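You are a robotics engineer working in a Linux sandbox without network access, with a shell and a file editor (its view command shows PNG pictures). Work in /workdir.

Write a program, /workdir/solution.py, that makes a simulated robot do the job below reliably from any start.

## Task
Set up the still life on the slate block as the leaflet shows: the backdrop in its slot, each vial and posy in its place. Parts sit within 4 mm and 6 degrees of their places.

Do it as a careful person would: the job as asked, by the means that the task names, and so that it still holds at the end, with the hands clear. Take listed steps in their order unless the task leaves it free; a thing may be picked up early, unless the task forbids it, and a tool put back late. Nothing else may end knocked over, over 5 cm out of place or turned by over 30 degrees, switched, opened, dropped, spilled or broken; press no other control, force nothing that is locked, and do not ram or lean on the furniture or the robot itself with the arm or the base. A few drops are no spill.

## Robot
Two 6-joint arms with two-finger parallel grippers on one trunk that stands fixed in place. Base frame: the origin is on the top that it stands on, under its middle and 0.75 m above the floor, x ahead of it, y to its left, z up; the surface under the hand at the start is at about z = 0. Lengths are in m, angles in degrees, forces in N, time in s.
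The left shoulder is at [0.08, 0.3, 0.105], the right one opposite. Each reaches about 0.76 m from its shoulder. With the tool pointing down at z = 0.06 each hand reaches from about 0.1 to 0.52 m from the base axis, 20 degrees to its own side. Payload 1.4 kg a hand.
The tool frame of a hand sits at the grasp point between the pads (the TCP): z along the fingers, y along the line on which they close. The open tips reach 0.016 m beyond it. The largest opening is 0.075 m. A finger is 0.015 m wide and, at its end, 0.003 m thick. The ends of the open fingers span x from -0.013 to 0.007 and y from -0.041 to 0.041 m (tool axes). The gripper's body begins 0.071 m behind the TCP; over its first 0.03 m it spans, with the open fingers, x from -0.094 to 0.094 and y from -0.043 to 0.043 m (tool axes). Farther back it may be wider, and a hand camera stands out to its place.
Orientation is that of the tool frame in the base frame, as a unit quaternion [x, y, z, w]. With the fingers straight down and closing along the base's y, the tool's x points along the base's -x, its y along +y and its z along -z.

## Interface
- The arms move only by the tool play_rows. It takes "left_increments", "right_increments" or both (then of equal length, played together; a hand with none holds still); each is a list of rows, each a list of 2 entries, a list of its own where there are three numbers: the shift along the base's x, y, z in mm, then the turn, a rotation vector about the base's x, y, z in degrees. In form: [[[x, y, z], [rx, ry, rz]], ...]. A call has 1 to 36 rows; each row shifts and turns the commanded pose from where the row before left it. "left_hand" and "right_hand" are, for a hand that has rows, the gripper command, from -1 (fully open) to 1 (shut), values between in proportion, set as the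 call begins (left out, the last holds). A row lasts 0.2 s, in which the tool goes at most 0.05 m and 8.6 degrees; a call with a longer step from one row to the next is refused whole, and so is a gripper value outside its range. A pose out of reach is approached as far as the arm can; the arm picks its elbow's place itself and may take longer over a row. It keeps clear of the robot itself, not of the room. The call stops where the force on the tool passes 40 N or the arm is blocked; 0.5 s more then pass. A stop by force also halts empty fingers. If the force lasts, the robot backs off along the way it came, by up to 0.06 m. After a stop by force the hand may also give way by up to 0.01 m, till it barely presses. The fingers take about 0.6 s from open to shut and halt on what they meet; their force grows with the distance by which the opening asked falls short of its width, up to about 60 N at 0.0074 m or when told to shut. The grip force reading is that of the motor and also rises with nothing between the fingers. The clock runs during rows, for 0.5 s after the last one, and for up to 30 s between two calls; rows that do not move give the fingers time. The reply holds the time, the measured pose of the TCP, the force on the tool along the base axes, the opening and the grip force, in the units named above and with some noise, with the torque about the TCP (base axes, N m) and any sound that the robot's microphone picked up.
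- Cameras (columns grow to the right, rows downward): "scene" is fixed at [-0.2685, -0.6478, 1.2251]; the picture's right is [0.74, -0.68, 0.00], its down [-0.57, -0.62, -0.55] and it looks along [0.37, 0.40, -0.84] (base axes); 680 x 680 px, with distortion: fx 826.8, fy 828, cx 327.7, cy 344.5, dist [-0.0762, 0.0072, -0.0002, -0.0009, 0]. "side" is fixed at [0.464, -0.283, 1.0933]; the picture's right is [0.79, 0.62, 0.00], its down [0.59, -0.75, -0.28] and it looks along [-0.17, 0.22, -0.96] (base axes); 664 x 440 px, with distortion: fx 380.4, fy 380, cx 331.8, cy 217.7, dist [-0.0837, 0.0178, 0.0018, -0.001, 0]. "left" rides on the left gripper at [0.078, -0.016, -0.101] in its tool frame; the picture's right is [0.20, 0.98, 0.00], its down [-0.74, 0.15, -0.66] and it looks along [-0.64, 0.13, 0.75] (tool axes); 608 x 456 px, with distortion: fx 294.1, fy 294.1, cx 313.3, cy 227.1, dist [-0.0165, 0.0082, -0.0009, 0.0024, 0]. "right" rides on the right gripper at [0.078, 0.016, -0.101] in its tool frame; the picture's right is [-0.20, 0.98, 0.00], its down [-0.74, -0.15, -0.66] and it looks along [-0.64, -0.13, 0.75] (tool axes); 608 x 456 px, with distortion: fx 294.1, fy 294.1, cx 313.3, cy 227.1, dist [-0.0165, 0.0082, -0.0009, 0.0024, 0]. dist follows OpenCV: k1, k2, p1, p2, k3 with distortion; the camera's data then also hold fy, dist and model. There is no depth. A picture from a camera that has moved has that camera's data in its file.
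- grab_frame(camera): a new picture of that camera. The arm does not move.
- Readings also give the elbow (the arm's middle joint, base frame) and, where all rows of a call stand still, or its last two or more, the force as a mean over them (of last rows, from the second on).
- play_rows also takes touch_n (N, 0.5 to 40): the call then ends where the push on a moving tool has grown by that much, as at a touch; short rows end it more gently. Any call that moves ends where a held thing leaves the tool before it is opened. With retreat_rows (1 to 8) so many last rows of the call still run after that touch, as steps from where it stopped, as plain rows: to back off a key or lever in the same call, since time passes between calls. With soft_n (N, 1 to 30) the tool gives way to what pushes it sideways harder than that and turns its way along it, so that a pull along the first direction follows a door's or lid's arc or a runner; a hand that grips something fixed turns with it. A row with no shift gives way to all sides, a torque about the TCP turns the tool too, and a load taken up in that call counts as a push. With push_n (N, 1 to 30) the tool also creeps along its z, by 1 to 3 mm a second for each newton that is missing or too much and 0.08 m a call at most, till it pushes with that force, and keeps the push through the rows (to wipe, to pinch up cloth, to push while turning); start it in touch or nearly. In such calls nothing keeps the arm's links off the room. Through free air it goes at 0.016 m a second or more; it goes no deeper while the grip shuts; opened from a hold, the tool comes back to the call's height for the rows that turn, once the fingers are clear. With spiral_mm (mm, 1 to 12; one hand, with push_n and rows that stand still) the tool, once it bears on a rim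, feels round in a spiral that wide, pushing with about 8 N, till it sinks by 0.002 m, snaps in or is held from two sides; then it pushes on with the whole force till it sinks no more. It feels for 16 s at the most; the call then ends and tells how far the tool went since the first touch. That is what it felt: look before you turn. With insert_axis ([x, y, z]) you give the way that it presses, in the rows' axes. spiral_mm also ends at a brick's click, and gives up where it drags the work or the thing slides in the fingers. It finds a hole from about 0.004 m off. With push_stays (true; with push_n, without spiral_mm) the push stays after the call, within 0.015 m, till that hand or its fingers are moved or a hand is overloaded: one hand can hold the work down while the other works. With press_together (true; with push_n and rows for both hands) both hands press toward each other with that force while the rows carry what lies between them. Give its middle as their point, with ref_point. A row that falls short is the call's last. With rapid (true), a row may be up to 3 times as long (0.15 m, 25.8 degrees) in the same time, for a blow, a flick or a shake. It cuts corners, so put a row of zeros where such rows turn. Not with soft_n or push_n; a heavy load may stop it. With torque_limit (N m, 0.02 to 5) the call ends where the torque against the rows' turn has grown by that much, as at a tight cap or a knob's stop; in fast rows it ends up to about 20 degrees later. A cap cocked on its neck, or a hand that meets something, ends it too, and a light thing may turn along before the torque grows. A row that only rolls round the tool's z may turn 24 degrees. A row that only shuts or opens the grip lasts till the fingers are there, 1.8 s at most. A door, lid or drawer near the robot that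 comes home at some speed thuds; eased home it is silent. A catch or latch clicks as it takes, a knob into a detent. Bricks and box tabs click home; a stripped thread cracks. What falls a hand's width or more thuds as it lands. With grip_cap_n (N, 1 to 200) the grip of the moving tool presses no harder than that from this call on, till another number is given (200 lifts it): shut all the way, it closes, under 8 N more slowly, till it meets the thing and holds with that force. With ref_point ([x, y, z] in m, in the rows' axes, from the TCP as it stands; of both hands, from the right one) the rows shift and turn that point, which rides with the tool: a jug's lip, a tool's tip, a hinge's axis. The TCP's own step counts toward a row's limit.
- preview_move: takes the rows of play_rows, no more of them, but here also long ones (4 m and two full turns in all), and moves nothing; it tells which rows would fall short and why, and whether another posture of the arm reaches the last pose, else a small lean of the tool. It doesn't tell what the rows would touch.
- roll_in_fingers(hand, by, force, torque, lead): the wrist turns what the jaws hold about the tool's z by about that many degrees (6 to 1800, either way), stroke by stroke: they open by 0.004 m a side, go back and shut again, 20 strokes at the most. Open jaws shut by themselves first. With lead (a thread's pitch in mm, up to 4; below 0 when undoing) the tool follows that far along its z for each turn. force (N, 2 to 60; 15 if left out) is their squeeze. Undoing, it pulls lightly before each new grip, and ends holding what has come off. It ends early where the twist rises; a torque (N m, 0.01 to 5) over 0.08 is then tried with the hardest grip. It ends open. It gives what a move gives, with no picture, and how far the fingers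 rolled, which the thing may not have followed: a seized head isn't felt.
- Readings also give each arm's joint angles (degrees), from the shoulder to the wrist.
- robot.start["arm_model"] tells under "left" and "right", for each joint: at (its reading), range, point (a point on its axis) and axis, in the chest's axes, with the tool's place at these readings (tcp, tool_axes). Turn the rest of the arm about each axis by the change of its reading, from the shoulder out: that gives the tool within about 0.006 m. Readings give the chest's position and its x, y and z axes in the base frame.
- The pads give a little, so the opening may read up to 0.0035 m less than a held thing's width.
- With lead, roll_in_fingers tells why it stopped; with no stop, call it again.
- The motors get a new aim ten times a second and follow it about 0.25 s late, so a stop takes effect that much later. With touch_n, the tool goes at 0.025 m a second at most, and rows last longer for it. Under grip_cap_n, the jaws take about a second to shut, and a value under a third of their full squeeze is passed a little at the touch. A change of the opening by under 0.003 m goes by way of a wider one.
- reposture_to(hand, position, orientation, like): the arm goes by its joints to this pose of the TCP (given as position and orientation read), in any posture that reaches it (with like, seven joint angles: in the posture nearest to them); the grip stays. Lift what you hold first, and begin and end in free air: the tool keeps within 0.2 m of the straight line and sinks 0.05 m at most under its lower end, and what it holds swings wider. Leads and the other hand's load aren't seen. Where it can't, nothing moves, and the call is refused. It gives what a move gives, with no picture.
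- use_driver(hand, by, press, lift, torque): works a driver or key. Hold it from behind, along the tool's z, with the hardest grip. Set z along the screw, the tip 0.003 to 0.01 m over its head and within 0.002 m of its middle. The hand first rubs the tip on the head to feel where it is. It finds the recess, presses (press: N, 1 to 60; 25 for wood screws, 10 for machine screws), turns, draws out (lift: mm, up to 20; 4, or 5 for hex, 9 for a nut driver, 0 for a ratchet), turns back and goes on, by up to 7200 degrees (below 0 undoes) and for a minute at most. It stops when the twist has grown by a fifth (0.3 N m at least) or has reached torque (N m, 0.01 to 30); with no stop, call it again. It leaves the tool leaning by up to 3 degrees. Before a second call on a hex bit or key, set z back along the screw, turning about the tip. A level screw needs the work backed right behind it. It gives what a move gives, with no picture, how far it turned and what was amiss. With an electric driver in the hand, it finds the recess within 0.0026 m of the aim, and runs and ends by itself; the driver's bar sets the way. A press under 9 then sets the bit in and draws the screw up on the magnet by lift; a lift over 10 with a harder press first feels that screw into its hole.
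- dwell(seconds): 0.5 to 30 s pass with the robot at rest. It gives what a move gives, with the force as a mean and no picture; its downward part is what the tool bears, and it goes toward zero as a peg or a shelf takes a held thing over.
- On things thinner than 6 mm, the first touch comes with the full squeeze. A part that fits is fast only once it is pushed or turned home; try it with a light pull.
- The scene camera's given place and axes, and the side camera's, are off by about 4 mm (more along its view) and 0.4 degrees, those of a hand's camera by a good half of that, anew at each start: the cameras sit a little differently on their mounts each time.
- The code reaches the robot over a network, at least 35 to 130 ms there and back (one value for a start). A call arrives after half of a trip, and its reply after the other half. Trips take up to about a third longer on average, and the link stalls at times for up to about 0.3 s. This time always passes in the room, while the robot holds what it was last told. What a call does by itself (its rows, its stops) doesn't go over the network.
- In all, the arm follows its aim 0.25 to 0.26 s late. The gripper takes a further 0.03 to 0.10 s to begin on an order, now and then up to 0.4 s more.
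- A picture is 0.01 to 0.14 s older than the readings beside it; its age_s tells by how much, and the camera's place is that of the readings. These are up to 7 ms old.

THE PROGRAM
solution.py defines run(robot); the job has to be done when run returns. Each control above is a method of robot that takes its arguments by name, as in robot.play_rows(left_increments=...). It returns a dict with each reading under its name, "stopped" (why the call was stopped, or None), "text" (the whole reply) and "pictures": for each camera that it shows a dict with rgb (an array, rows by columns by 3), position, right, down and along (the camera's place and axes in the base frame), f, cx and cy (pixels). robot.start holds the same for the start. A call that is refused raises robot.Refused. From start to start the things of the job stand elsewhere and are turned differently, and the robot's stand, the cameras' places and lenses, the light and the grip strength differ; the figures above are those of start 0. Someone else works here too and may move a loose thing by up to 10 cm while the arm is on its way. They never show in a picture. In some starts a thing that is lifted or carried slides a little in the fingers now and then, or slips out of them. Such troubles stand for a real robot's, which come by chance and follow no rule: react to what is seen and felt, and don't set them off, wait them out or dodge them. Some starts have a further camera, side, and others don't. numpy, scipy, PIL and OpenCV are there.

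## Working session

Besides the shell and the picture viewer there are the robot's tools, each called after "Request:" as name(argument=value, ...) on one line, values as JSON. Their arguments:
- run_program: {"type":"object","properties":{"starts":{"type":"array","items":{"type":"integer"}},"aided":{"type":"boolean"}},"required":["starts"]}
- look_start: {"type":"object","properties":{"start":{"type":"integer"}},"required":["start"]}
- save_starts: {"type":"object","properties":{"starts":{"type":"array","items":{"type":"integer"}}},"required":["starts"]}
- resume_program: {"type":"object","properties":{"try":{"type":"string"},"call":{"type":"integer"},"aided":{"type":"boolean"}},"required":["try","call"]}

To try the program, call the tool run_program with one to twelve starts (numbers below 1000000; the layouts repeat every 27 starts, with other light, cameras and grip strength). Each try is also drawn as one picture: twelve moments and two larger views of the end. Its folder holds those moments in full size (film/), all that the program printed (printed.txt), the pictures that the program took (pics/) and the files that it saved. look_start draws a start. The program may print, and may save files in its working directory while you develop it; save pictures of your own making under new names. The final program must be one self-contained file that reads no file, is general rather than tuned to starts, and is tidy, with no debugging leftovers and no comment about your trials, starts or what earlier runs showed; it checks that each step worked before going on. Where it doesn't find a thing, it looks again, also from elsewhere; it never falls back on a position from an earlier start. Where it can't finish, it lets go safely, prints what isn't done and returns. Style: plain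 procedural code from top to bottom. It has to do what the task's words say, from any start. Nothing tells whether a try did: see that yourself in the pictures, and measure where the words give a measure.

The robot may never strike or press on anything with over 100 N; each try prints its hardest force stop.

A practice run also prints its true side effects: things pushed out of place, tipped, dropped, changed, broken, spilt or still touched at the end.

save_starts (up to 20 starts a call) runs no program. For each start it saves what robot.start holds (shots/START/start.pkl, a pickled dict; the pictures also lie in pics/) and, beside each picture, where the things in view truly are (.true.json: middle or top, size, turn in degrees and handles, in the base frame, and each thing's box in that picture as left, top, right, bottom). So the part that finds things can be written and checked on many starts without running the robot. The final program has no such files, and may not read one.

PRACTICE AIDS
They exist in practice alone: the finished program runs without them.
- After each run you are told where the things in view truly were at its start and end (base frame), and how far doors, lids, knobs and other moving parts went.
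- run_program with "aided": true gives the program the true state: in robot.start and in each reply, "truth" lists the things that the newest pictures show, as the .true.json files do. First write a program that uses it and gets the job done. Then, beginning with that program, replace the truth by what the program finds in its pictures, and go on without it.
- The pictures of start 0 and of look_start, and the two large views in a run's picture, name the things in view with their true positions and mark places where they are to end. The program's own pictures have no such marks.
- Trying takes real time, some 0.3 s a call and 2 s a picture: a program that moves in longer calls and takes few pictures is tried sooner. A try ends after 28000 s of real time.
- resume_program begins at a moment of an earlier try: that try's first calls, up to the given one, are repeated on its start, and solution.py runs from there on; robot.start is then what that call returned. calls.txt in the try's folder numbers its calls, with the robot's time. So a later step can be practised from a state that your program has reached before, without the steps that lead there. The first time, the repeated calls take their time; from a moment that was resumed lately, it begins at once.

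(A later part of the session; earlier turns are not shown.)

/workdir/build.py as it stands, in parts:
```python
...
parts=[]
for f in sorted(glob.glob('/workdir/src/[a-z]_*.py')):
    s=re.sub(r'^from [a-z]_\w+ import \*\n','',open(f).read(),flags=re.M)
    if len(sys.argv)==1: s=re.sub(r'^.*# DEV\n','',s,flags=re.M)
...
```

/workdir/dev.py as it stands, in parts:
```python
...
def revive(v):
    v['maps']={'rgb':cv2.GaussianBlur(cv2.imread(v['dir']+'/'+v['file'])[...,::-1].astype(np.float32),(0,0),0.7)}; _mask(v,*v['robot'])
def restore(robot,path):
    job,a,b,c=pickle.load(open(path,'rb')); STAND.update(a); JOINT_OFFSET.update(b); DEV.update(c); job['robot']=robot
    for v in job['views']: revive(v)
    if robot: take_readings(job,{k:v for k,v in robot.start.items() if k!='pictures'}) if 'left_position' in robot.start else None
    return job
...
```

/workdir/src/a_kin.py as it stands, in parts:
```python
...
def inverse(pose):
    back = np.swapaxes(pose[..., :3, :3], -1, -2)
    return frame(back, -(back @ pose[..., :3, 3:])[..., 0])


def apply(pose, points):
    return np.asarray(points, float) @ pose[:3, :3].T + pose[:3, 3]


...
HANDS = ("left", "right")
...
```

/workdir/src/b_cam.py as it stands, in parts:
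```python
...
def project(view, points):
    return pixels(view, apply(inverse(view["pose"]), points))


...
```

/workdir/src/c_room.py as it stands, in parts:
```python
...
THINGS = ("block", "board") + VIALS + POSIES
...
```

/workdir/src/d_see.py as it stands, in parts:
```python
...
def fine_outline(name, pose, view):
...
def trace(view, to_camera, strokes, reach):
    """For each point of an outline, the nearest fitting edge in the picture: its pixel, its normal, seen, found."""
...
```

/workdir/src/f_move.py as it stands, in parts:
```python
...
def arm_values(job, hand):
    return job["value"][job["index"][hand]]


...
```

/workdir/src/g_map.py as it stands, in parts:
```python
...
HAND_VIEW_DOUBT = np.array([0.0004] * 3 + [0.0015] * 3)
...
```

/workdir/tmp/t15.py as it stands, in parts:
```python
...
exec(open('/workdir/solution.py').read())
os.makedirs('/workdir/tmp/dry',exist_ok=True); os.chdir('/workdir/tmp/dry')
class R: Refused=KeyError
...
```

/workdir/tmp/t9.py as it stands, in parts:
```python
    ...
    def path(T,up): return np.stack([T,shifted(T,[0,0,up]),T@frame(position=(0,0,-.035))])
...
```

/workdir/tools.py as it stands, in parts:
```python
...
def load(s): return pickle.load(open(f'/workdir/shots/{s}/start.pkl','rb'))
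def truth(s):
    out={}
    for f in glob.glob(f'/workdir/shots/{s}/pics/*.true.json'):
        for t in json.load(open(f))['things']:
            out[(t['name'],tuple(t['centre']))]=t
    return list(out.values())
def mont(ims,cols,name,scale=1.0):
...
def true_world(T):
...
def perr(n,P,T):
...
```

Request:
run_program(starts=[10,2,4], aided=true)

```text
start 10: the program ran to its end; ended at 161 s after 62 calls; force stops 0; side effects: none; picture: runs/008_start10/film.png
truly, at the start (base frame, m): slate block middle [0.392, -0.129, 0.015], turned -101.0 degrees; backdrop board middle [0.443, 0.134, 0.116], turned -101.0 degrees; short glass vial middle [0.209, -0.085, 0.028], turned -104.0 degrees; pink dried posy middle [0.379, -0.373, 0.02], turned -91.0 degrees; medium glass vial middle [0.265, -0.217, 0.036], turned 162.0 degrees; yellow dried posy middle [0.309, -0.372, 0.02], turned -91.0 degrees; tall glass vial middle [0.306, 0.199, 0.044], turned -119.0 degrees; teal dried posy middle [0.449, -0.374, 0.02], turned -91.0 degrees; stem rest middle [0.381, -0.298, 0.007], turned -91.0 degrees; slotted block middle [0.445, 0.134, 0.013], turned -101.0 degrees; still life leaflet middle [0.617, -0.163, 0.133], turned -93.0 degrees; clear pane middle [0.276, 0.663, 0.095], turned -90.0 degrees; slotted block middle [0.277, 0.663, 0.013], turned -90.0 degrees
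truly, at the end (base frame, m): slate block middle [0.392, -0.129, 0.015], turned -101.0 degrees; backdrop board middle [0.443, 0.134, 0.116], turned -101.0 degrees; short glass vial middle [0.209, -0.085, 0.028], turned -104.0 degrees; pink dried posy middle [0.379, -0.373, 0.02], turned -91.0 degrees; medium glass vial middle [0.265, -0.217, 0.036], turned 162.0 degrees; yellow dried posy middle [0.309, -0.372, 0.02], turned -91.0 degrees; tall glass vial middle [0.306, 0.199, 0.044], turned -119.0 degrees; teal dried posy middle [0.449, -0.374, 0.02], turned -91.0 degrees; stem rest middle [0.381, -0.298, 0.007], turned -91.0 degrees; slotted block middle [0.445, 0.134, 0.013], turned -101.0 degrees; clear pane middle [0.276, 0.663, 0.095], turned -90.0 degrees; still life leaflet middle [0.617, -0.163, 0.133], turned -93.0 degrees

start 2: the program ran to its end; ended at 162 s after 58 calls; force stops 0; side effects: none; picture: runs/008_start2/film.png
truly, at the start (base frame, m): slate block middle [0.196, -0.172, 0.015], turned 116.0 degrees; backdrop board middle [0.286, 0.146, 0.116], turned -12.0 degrees; short glass vial middle [0.419, -0.075, 0.028], turned -178.0 degrees; pink dried posy middle [0.489, -0.436, 0.02], turned -14.0 degrees; medium glass vial middle [0.36, -0.073, 0.036], turned -41.0 degrees; yellow dried posy middle [0.472, -0.504, 0.02], turned -14.0 degrees; tall glass vial middle [0.099, 0.067, 0.044], turned -41.0 degrees; teal dried posy middle [0.506, -0.368, 0.02], turned -14.0 degrees; slotted block middle [0.286, 0.148, 0.013], turned -12.0 degrees; stem rest middle [0.416, -0.418, 0.007], turned -14.0 degrees; still life leaflet middle [0.56, -0.025, 0.133], turned -44.0 degrees
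truly, at the end (base frame, m): slate block middle [0.196, -0.172, 0.015], turned 116.0 degrees; backdrop board middle [0.286, 0.146, 0.116], turned -12.0 degrees; short glass vial middle [0.419, -0.075, 0.028], turned -178.0 degrees; pink dried posy middle [0.489, -0.436, 0.02], turned -14.0 degrees; medium glass vial middle [0.36, -0.073, 0.036], turned -41.0 degrees; yellow dried posy middle [0.472, -0.504, 0.02], turned -14.0 degrees; tall glass vial middle [0.099, 0.067, 0.044], turned -41.0 degrees; teal dried posy middle [0.506, -0.368, 0.02], turned -14.0 degrees; slotted block middle [0.286, 0.148, 0.013], turned -12.0 degrees; stem rest middle [0.416, -0.418, 0.007], turned -14.0 degrees; still life leaflet middle [0.56, -0.025, 0.133], turned -44.0 degrees

start 4: the program ran to its end; ended at 154 s after 60 calls; force stops 0; side effects: none; picture: runs/008_start4/film.png
truly, at the start (base frame, m): slate block middle [0.32, -0.086, 0.015], turned 56.0 degrees; backdrop board middle [0.284, 0.138, 0.116], turned -26.0 degrees; short glass vial middle [0.229, 0.071, 0.028], turned 25.0 degrees; pink dried posy middle [0.472, -0.301, 0.02], turned -32.0 degrees; medium glass vial middle [0.151, -0.059, 0.036], turned -121.0 degrees; yellow dried posy middle [0.435, -0.361, 0.02], turned -32.0 degrees; tall glass vial middle [0.178, 0.06, 0.044], turned -7.0 degrees; teal dried posy middle [0.509, -0.241, 0.02], turned -32.0 degrees; stem rest middle [0.408, -0.262, 0.007], turned -32.0 degrees; slotted block middle [0.285, 0.14, 0.013], turned -26.0 degrees; still life leaflet middle [0.638, -0.068, 0.133], turned -44.0 degrees
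truly, at the end (base frame, m): slate block middle [0.32, -0.086, 0.015], turned 56.0 degrees; backdrop board middle [0.284, 0.138, 0.116], turned -26.0 degrees; short glass vial middle [0.229, 0.071, 0.028], turned 25.0 degrees; pink dried posy middle [0.472, -0.301, 0.02], turned -32.0 degrees; medium glass vial middle [0.151, -0.059, 0.036], turned -121.0 degrees; yellow dried posy middle [0.435, -0.361, 0.02], turned -32.0 degrees; tall glass vial middle [0.178, 0.06, 0.044], turned -7.0 degrees; teal dried posy middle [0.509, -0.241, 0.02], turned -32.0 degrees; stem rest middle [0.408, -0.262, 0.007], turned -32.0 degrees; slotted block middle [0.285, 0.14, 0.013], turned -26.0 degrees
```

```bash
cd /workdir; ls runs runs/*start10
```

```text
runs:
003_start0
004_start23
005_start23
006_start23
007_start23
008_start10
008_start2
008_start4

runs/008_start10:
calls.pkl
calls.txt
dev.txt
film
film.png
job_020_survey.pkl
job_062_end.pkl
pics
printed.txt
sight.txt
solution.py
v
```

```bash
cd /workdir && cat > an.py <<'E'
import sys,os,glob; sys.path[:0]=['/workdir']
from tools import load,true_world,perr,mont
import re as _re
for _f in sorted(glob.glob('/workdir/src/[a-z]_*.py')): exec(compile(_re.sub(r'^from [a-z]_\w+ import \*','',open(_f).read(),flags=_re.M),_f,'exec'))
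exec(open('/workdir/dev.py').read())
os.makedirs('/workdir/tmp/dry',exist_ok=True); os.chdir('/workdir/tmp/dry')
def calls(run):
    out=[]
    with open('/workdir/runs/%s/calls.pkl'%run,'rb') as f:
        while True:
            try: out.append(pickle.load(f))
            except EOFError: return out
def getjob(run,tag='end'): return restore(None,sorted(glob.glob('/workdir/runs/%s/job_*%s*.pkl'%(run,tag)))[-1])
def img(v): return np.ascontiguousarray(cv2.imread(v['dir']+'/'+v['file'])[...,::-1])
def overlay(v,name,pose,size=300,text=''):
    S=fine_outline(name,pose,v); P=np.vstack([s[0] for s in S]); uv=project(v,apply(pose,P)); im=img(v)
    ok=(uv>0).all(1)&(uv<im.shape[1::-1]).all(1)
    if not ok.any(): return np.zeros((size,size,3),np.uint8)
    c=(uv[ok].min(0)+uv[ok].max(0))/2; r=max((uv[ok].max(0)-uv[ok].min(0)).max()*.6,15); k=size/2/r
    A=np.array([[k,0,size/2-k*c[0]],[0,k,size/2-k*c[1]]]); out=cv2.warpAffine(im,A,(size,size),flags=cv2.INTER_CUBIC)
    if not v['maps']: revive(v)
    _,e,_,seen,found=trace(v,inverse(v['pose'])@pose,S,2)
    for p,q,s,f in zip(uv[ok],e[ok],seen[ok],found[ok]):
        col=(0,0,255) if not s else (0,255,0) if f and np.linalg.norm(p-q)<.9 else (255,0,0)
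        cv2.circle(out,tuple(np.round((A@np.r_[p,1])*8).astype(int).tolist()),8,col,-1,cv2.LINE_AA,3)
    cv2.putText(out,text,(2,12),0,.42,(255,255,0),1); return out
E
cat > tmp/t16.py <<'E'
exec(open('/workdir/an.py').read())
for run in sys.argv[1:]:
    job=getjob(run); s=int(run.split('start')[1])%27; W=true_world(s); print(open('/workdir/runs/%s/dev.txt'%run).read())
    E=W['block']@inverse(job['world']['block'])
    print(run,' '.join('%s %.1f/%.1f'%(n,*perr(n,job['world'][n],W[n])) for n in W if n in job['world']))
    for h in HANDS:
        v=arm_values(job,h); print(h,np.degrees(v[:6]),np.degrees(v[6:12]),v[12:18]*100,v[18:21]*1e3,np.degrees(v[21:24]),v[24:27]*1e3,np.degrees(v[27:]))
        v=np.sqrt(np.diag(job['spread']))[job['index'][h]]; print('  sd',np.degrees(v[:6]),v[18:21]*1e3,np.degrees(v[21:24]),v[24:27]*1e3)
    print('view errs',np.std([job['value'][v['index'][30:]]/HAND_VIEW_DOUBT for v in job['views'] if v['name'] in HANDS],0))
    for n in THINGS:
        print(n,' '.join('%s%d/%d'%(v['name'][:2] if v['name'][0]=='s' else v['name'][0],f['hits'],f['visible']) for m,v,f in job['log'] if m==n and f['visible']>17))
        print('    trust',' '.join('%d'%(x['trust']*10) for x in job['sightings'] if x['name']==n))
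E
python tmp/t16.py 008_start10 008_start2 008_start4
```

```text
[20 27s cpu14] saved survey
[62 161s cpu21] saved end

008_start10 block 6.5/0.8 board 4.6/0.5 green 6.1/0.0 pink 8.3/0.6 blue 6.9/0.0 yellow 7.5/0.7 orange 3.8/0.0 teal 7.7/1.0 rest 7.8/0.2 holder 6.0/0.5 leaflet 7.3/0.9
left [-0.58  0.26 -0.17  0.8   1.8  -2.85] [-0.06 -0.02  0.03 -0.04  0.04 -0.06] [-0.    2.2   1.26  2.41  0.89  0.7 ] [-0.28 -0.08 -1.76] [-0.06 -0.13 -0.15] [ 0.97 -0.03 -1.69] [-0.09 -0.74 -0.24]
  sd [0.35 0.19 0.21 0.13 0.06 0.24] [0.55 0.37 0.33] [0.05 0.15 0.17] [1.82 1.66 0.69]
right [ 0.15 -0.25  0.44  2.25 -1.51 -0.81] [-0.08  0.03 -0.02 -0.04 -0.03 -0.07] [-0.    2.6  -1.38  3.62  1.65  0.42] [ 2.43  1.02 -3.7 ] [-0.09  0.06 -0.02] [ 4.27  0.08 -3.  ] [-0.09 -0.43  0.07]
  sd [0.35 0.13 0.16 0.12 0.04 0.23] [0.55 0.38 0.38] [0.05 0.15 0.17] [1.96 1.65 0.59]
view errs [0.53 0.31 0.4  0.56 0.55 0.72]
block sc141/160 si153/160 sc123/125 si158/160 sc48/54 si157/158 l185/192 r56/56 r204/208 r49/60 l198/215 l121/130 l141/156 l177/195 l150/192 l186/205 l111/132 l139/185 l177/190 r220/220 r187/197 r169/183 r136/179 r221/224 r199/206
    trust 9 9 9 9 9 9 8 9 9 9 8 7 9 9 8 9 9 9 9 9 9 9 7 9 7
board sc33/37 si116/129 l27/31 sc135/160 si134/160 l111/138 l47/53 r123/139 sc70/75 si125/141 l78/84 l20/20 l85/87 l78/91 l27/28 l33/36 r39/43 r117/120 r98/101 r134/137 r43/46 r18/20 r112/123
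    trust 0 3 8 2 8 3 5 0 5 3 4 7 5 9 3
blue sc40/41 si36/41 l41/41 si38/41 r41/41 sc41/41 r41/41 r38/41 l37/41 l41/41 r41/41 r19/19 r41/41 r26/43 r26/26 r21/21
    trust 9 9 9 9 8 9 9 9 8 9 9 9 9 9 9 9
orange si37/41 sc41/41 si24/33 l39/41 l24/41 r41/41 sc41/41 si37/41 l31/31 l40/41 r20/20 r37/39 r30/30 r41/41
    trust 9 9 9 9 5 9 9 9 8 9 9 9 9 9
green sc40/41 si33/41 l41/41 si32/41 r39/41 r33/41 l41/41 l35/38 r37/39 r20/20 r41/41 r41/41
    trust 9 9 9 9 8 9 9 9 9 9 9 9
yellow sc41/67 si30/41 l22/42 si50/61 r45/67 sc49/67 r44/55 r59/67 l42/57 l16/28 l24/45 l19/32 r16/30 r31/54 r18/33 r14/19 r24/60
    trust 8 4 9 7 9 5 9 1 2 9 9 9
teal sc22/35 l48/67 sc45/53 si47/58 sc55/67 si48/67 r53/67 l34/67 l43/59 l43/67 l25/37 l8/21 r34/48 r50/60 r60/60
    trust 8 7 9 9 9 9 9 9 9 9 8 8 9
pink sc55/67 si21/29 l40/67 si29/45 sc54/67 si42/67 r47/67 l26/67 l14/39 l39/51 l50/64 r18/38 r6/18 r47/56 r28/47 r40/48
    trust 7 9 7 9 9 9 9 8 9 9 9 9
[20 30s cpu13] saved survey
[58 162s cpu21] saved end

008_start2 block 8.2/0.0 board 8.2/0.4 green 8.3/0.0 pink 7.6/0.7 blue 7.8/0.0 yellow 7.5/0.2 orange 8.1/0.0 teal 8.5/0.6 holder 8.3/0.4 rest 17.6/1.8 leaflet 3.6/0.3
left [ 0.18  0.18  0.13  3.02 -1.18 -0.41] [-0.1  -0.05 -0.05 -0.04 -0.07 -0.04] [ 0.    1.43  0.01  2.42  1.98 -0.3 ] [-0.63  0.95 -2.57] [-0.05  0.    0.01] [ 6.24  1.31 -4.97] [ 0.24 -0.96  0.1 ]
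  sd [0.35 0.24 0.27 0.13 0.08 0.24] [0.55 0.49 0.38] [0.06 0.15 0.17] [1.93 1.73 0.74]
right [ 0.49 -0.07  0.11  1.39 -1.79  1.6 ] [ 0.   -0.02  0.02  0.01 -0.01 -0.03] [-0.    0.54  0.24  4.05  1.61  0.61] [ 0.37 -0.13 -2.25] [ 0.11 -0.16 -0.12] [ 0.07 -2.13 -4.39] [-0.13 -0.62  0.21]
  sd [0.35 0.14 0.17 0.13 0.04 0.23] [0.54 0.41 0.36] [0.05 0.15 0.17] [1.69 1.68 0.59]
view errs [0.41 0.47 0.44 0.4  0.49 0.47]
block sc146/155 si163/164 sc135/140 si161/163 sc137/140 si48/48 l153/158 r158/158 r164/194 r62/73 l196/200 l183/183 l153/172 l177/179 l216/220 l190/193 r197/197 r130/131 r146/146 r180/182 r220/220 r155/165
    trust 6 9 6 9 7 9 9 9 9 9 9 9 9 8 9 9 9 9 9 9 9
board sc45/68 si133/137 l58/65 sc75/97 si134/139 l147/192 l19/35 r140/160 sc107/128 si118/123 l73/79 l34/37 r73/81 r61/65 r74/79 r61/64
    trust 1 0 0 1 0 0 1 2 6 8 7 9 9 9
blue sc35/41 si38/41 l39/41 sc35/41 si38/41 sc36/41 si38/41 r40/41 l25/25 l26/26 l37/41 l38/41 l39/41 r10/27 r41/41 r38/41 r41/41 r41/41
    trust 8 9 9 8 9 9 9 9 9 9 9 9 9 9 9 9 9
orange sc29/30 si39/41 l37/41 sc30/30 si39/41 r40/41 sc30/30 l41/41 l21/21 r26/26
    trust 9 9 9 9 9 9 9 9 9 9
green sc20/21 si38/41 sc20/21 si38/41 r18/22 sc20/21 si38/41 r33/34 l34/36 l20/20 l40/41 r40/41 r24/24
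    trust 8 9 8 9 9 8 9 9 9 9 9 9 9
yellow sc14/23 si66/67 l42/45 sc48/67 si26/26 sc39/65 si65/67 r43/47 l51/53 l34/39 r18/28 r50/52
    trust 8 9 9 7 9 1 9 7 9 7 9 9
teal si67/67 l57/67 sc43/59 si67/67 si66/67 r23/24 r55/67 l58/67 l44/58 l51/58 l39/59 l48/58 r41/45 r47/67 r56/67
    trust 9 9 7 9 9 8 7 2 8 6 4 3 8 7 7
pink sc38/52 si64/67 l59/67 sc51/67 si62/67 si60/67 r47/64 l53/67 l16/33 l53/61 l50/58 r24/37 r11/22 r48/67
    trust 5 9 9 6 9 9 8 9 9 2 9 4
[20 28s cpu14] saved survey
[60 154s cpu22] saved end

008_start4 block 1.3/0.3 board 2.3/0.1 green 0.8/0.0 pink 1.7/0.1 blue 1.6/0.0 yellow 2.0/0.2 orange 1.1/0.0 teal 2.0/0.3 rest 0.8/0.1 holder 0.9/0.1 leaflet 1.9/1.0
left [-0.26 -0.16  0.03 -1.43  0.9  -0.37] [-0.05 -0.01  0.04 -0.02 -0.05  0.02] [-0.    1.84 -0.06  1.6   2.25  0.16] [-1.27  0.91  0.51] [ 0.06 -0.16 -0.12] [-5.48  0.13 -1.01] [ 0.33 -0.52 -0.1 ]
  sd [0.36 0.16 0.25 0.12 0.05 0.24] [0.54 0.4  0.45] [0.05 0.15 0.17] [1.95 1.67 0.73]
right [-0.45  0.12  0.06  0.53  1.81 -1.79] [-0.11  0.04 -0.08 -0.05  0.01 -0.01] [0.   1.16 0.55 2.39 3.2  0.78] [ 2.5  -1.15  1.48] [ 0.05  0.08 -0.02] [ 1.53 -0.88 -2.17] [-0.18 -0.76 -0.21]
  sd [0.36 0.16 0.22 0.12 0.05 0.23] [0.54 0.38 0.37] [0.05 0.15 0.17] [1.79 1.65 0.62]
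view errs [0.5  0.45 0.45 0.49 0.72 0.47]
block sc148/172 si122/140 sc98/104 si75/92 sc140/156 si145/160 l178/213 l43/62 r81/99 r133/172 r34/52 l145/156 l188/220 l179/204 l172/198 l171/202 l166/195 l140/157 r156/197 r198/216 r162/176 r123/139 r126/158 r38/43 r178/184 r155/167
    trust 9 9 9 9 9 9 8 9 9 9 9 8 9 9 9 8 9 9 9 7 6 9 8 9 9
board sc141/160 si140/158 l72/87 sc25/30 si142/160 l133/160 r148/160 sc141/160 si142/160 l113/119 l38/38 l46/64 r67/72 r77/77 r93/93 r20/20 r78/79 r33/33
    trust 8 9 8 9 9 8 8 9 9 8 9 5 9 8
blue sc40/41 si37/41 l41/41 si26/34 r40/41 sc40/41 si25/25 r36/41 l18/18 l39/41 l37/44 r37/41 r23/25 r25/25 r33/33
    trust 9 9 9 9 9 9 9 8 9 2 9 2 4 9 9
orange sc36/41 si38/41 l38/41 si38/41 l10/41 r40/41 sc36/41 l38/41 l25/25 r30/30 r41/41 r40/41 r19/19
    trust 9 9 9 9 9 9 9 9 9 9 9 9
green sc40/41 si40/41 l34/35 si40/41 l34/41 r30/31 sc41/41 si40/41 l36/41 l37/41 r37/41 r41/41 r37/39 r23/23 r39/41
    trust 3 9 6 9 9 9 2 9 9 9 1 9 5 9 9
yellow sc54/67 si39/52 l55/67 sc58/67 si47/60 si55/67 r58/67 l58/67 l44/46 l47/50 l60/67 l35/50 l26/27 r55/67 r26/32
    trust 9 9 9 9 9 9 9 4 7 9 5 9 9 8 9
teal sc60/67 l51/67 sc58/67 si62/67 sc53/67 si65/67 r56/61 r60/67 l52/67 l21/32 l48/67 l57/67 l51/67 l55/67 l12/18 l21/24 r52/67 r22/24 r55/67 r51/60 r30/36
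    trust 8 9 5 9 6 9 9 9 3 8 7 9 9 8 6 5 9 9 6 8 5
pink sc31/44 l41/67 sc50/67 si53/67 sc40/67 si52/67 r60/67 l60/67 l46/51 l30/32 l42/46 l24/36 l46/67 r57/67 r29/37 r13/20 r51/67
    trust 7 5 5 9 6 9 8 5 9 8 6 9 5 9 6 9 4
```

View /workdir/runs/008_start2/film.png

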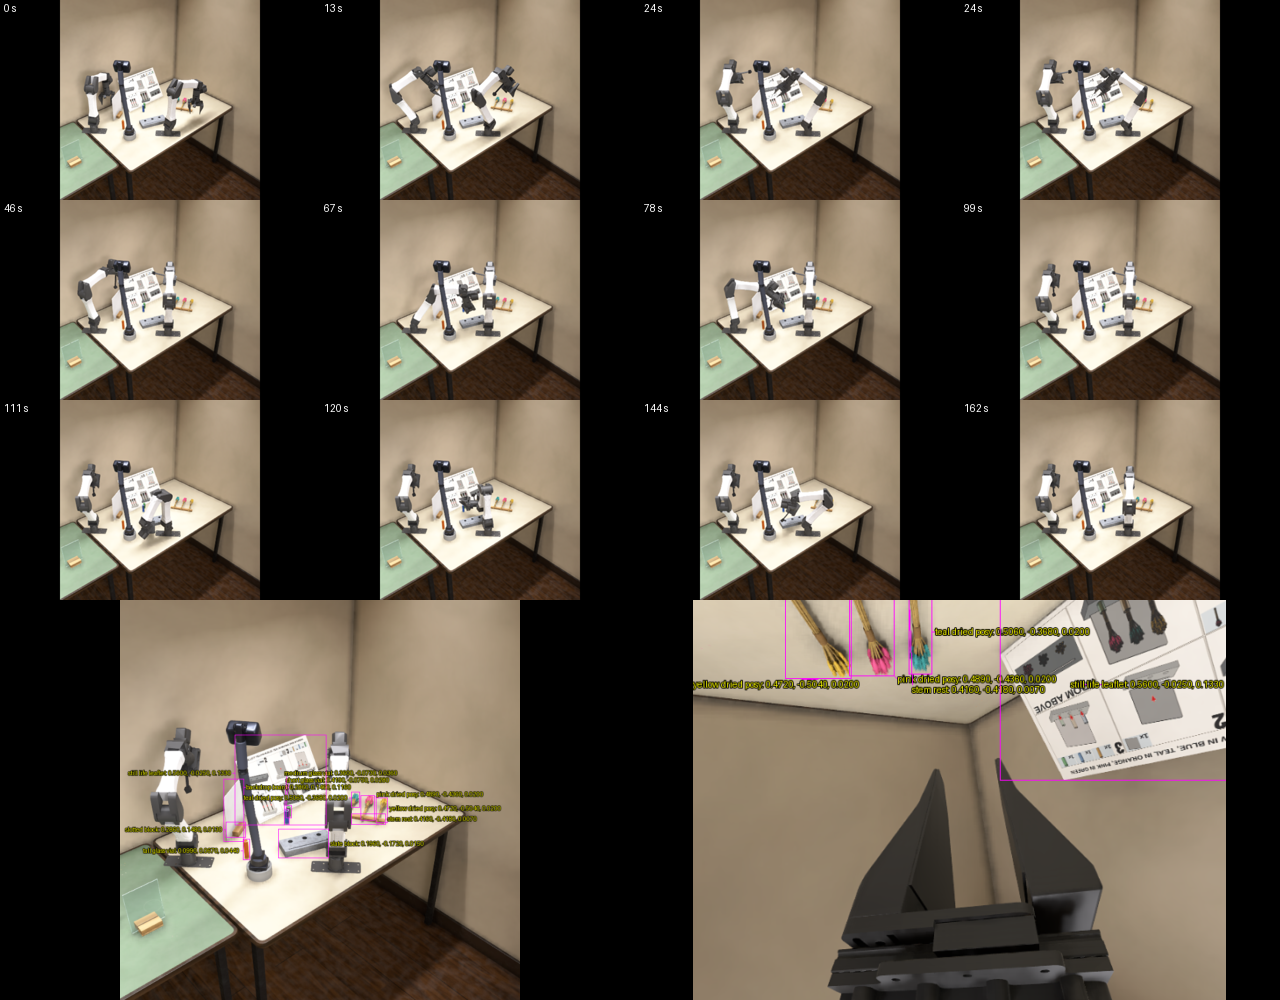

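```bash
cd /workdir && cat > tmp/t17.py <<'E'
exec(open('/workdir/an.py').read())
from tools import truth
print({(t['name'],tuple(t['size'])) for s in range(22) for t in truth(s) if 'leaf' not in t['name']})
ims=[]
for run in ('008_start10','008_start2'):
    job=getjob(run); print(job['value'][job['spots']['board']['index']]*1000)
    L=[(v,f) for m,v,f in job['log'] if m=='board' and f['visible']>75]
    for v,f in L[:6]: ims.append(overlay(v,'board',job['world']['board'],380,v['file']))
mont(ims,4,'a.png')
E
python tmp/t17.py
```

```text
{('medium glass vial', (0.02, 0.02, 0.072)), ('pink dried posy', (0.04, 0.04, 0.21)), ('tall glass vial', (0.02, 0.02, 0.088)), ('clear pane', (0.127, 0.002, 0.178)), ('backdrop board', (0.18, 0.003, 0.22)), ('yellow dried posy', (0.04, 0.04, 0.21)), ('slotted block', (0.08, 0.06, 0.026)), ('stem rest', (0.024, 0.2, 0.014)), ('slate block', (0.22, 0.086, 0.03)), ('short glass vial', (0.02, 0.02, 0.056)), ('teal dried posy', (0.04, 0.04, 0.21))}
[  1.37   0.18   0.23 -12.17   0.39 -11.97]
[  4.47   4.27  -0.11 -11.8   -0.43  24.9 ]
```

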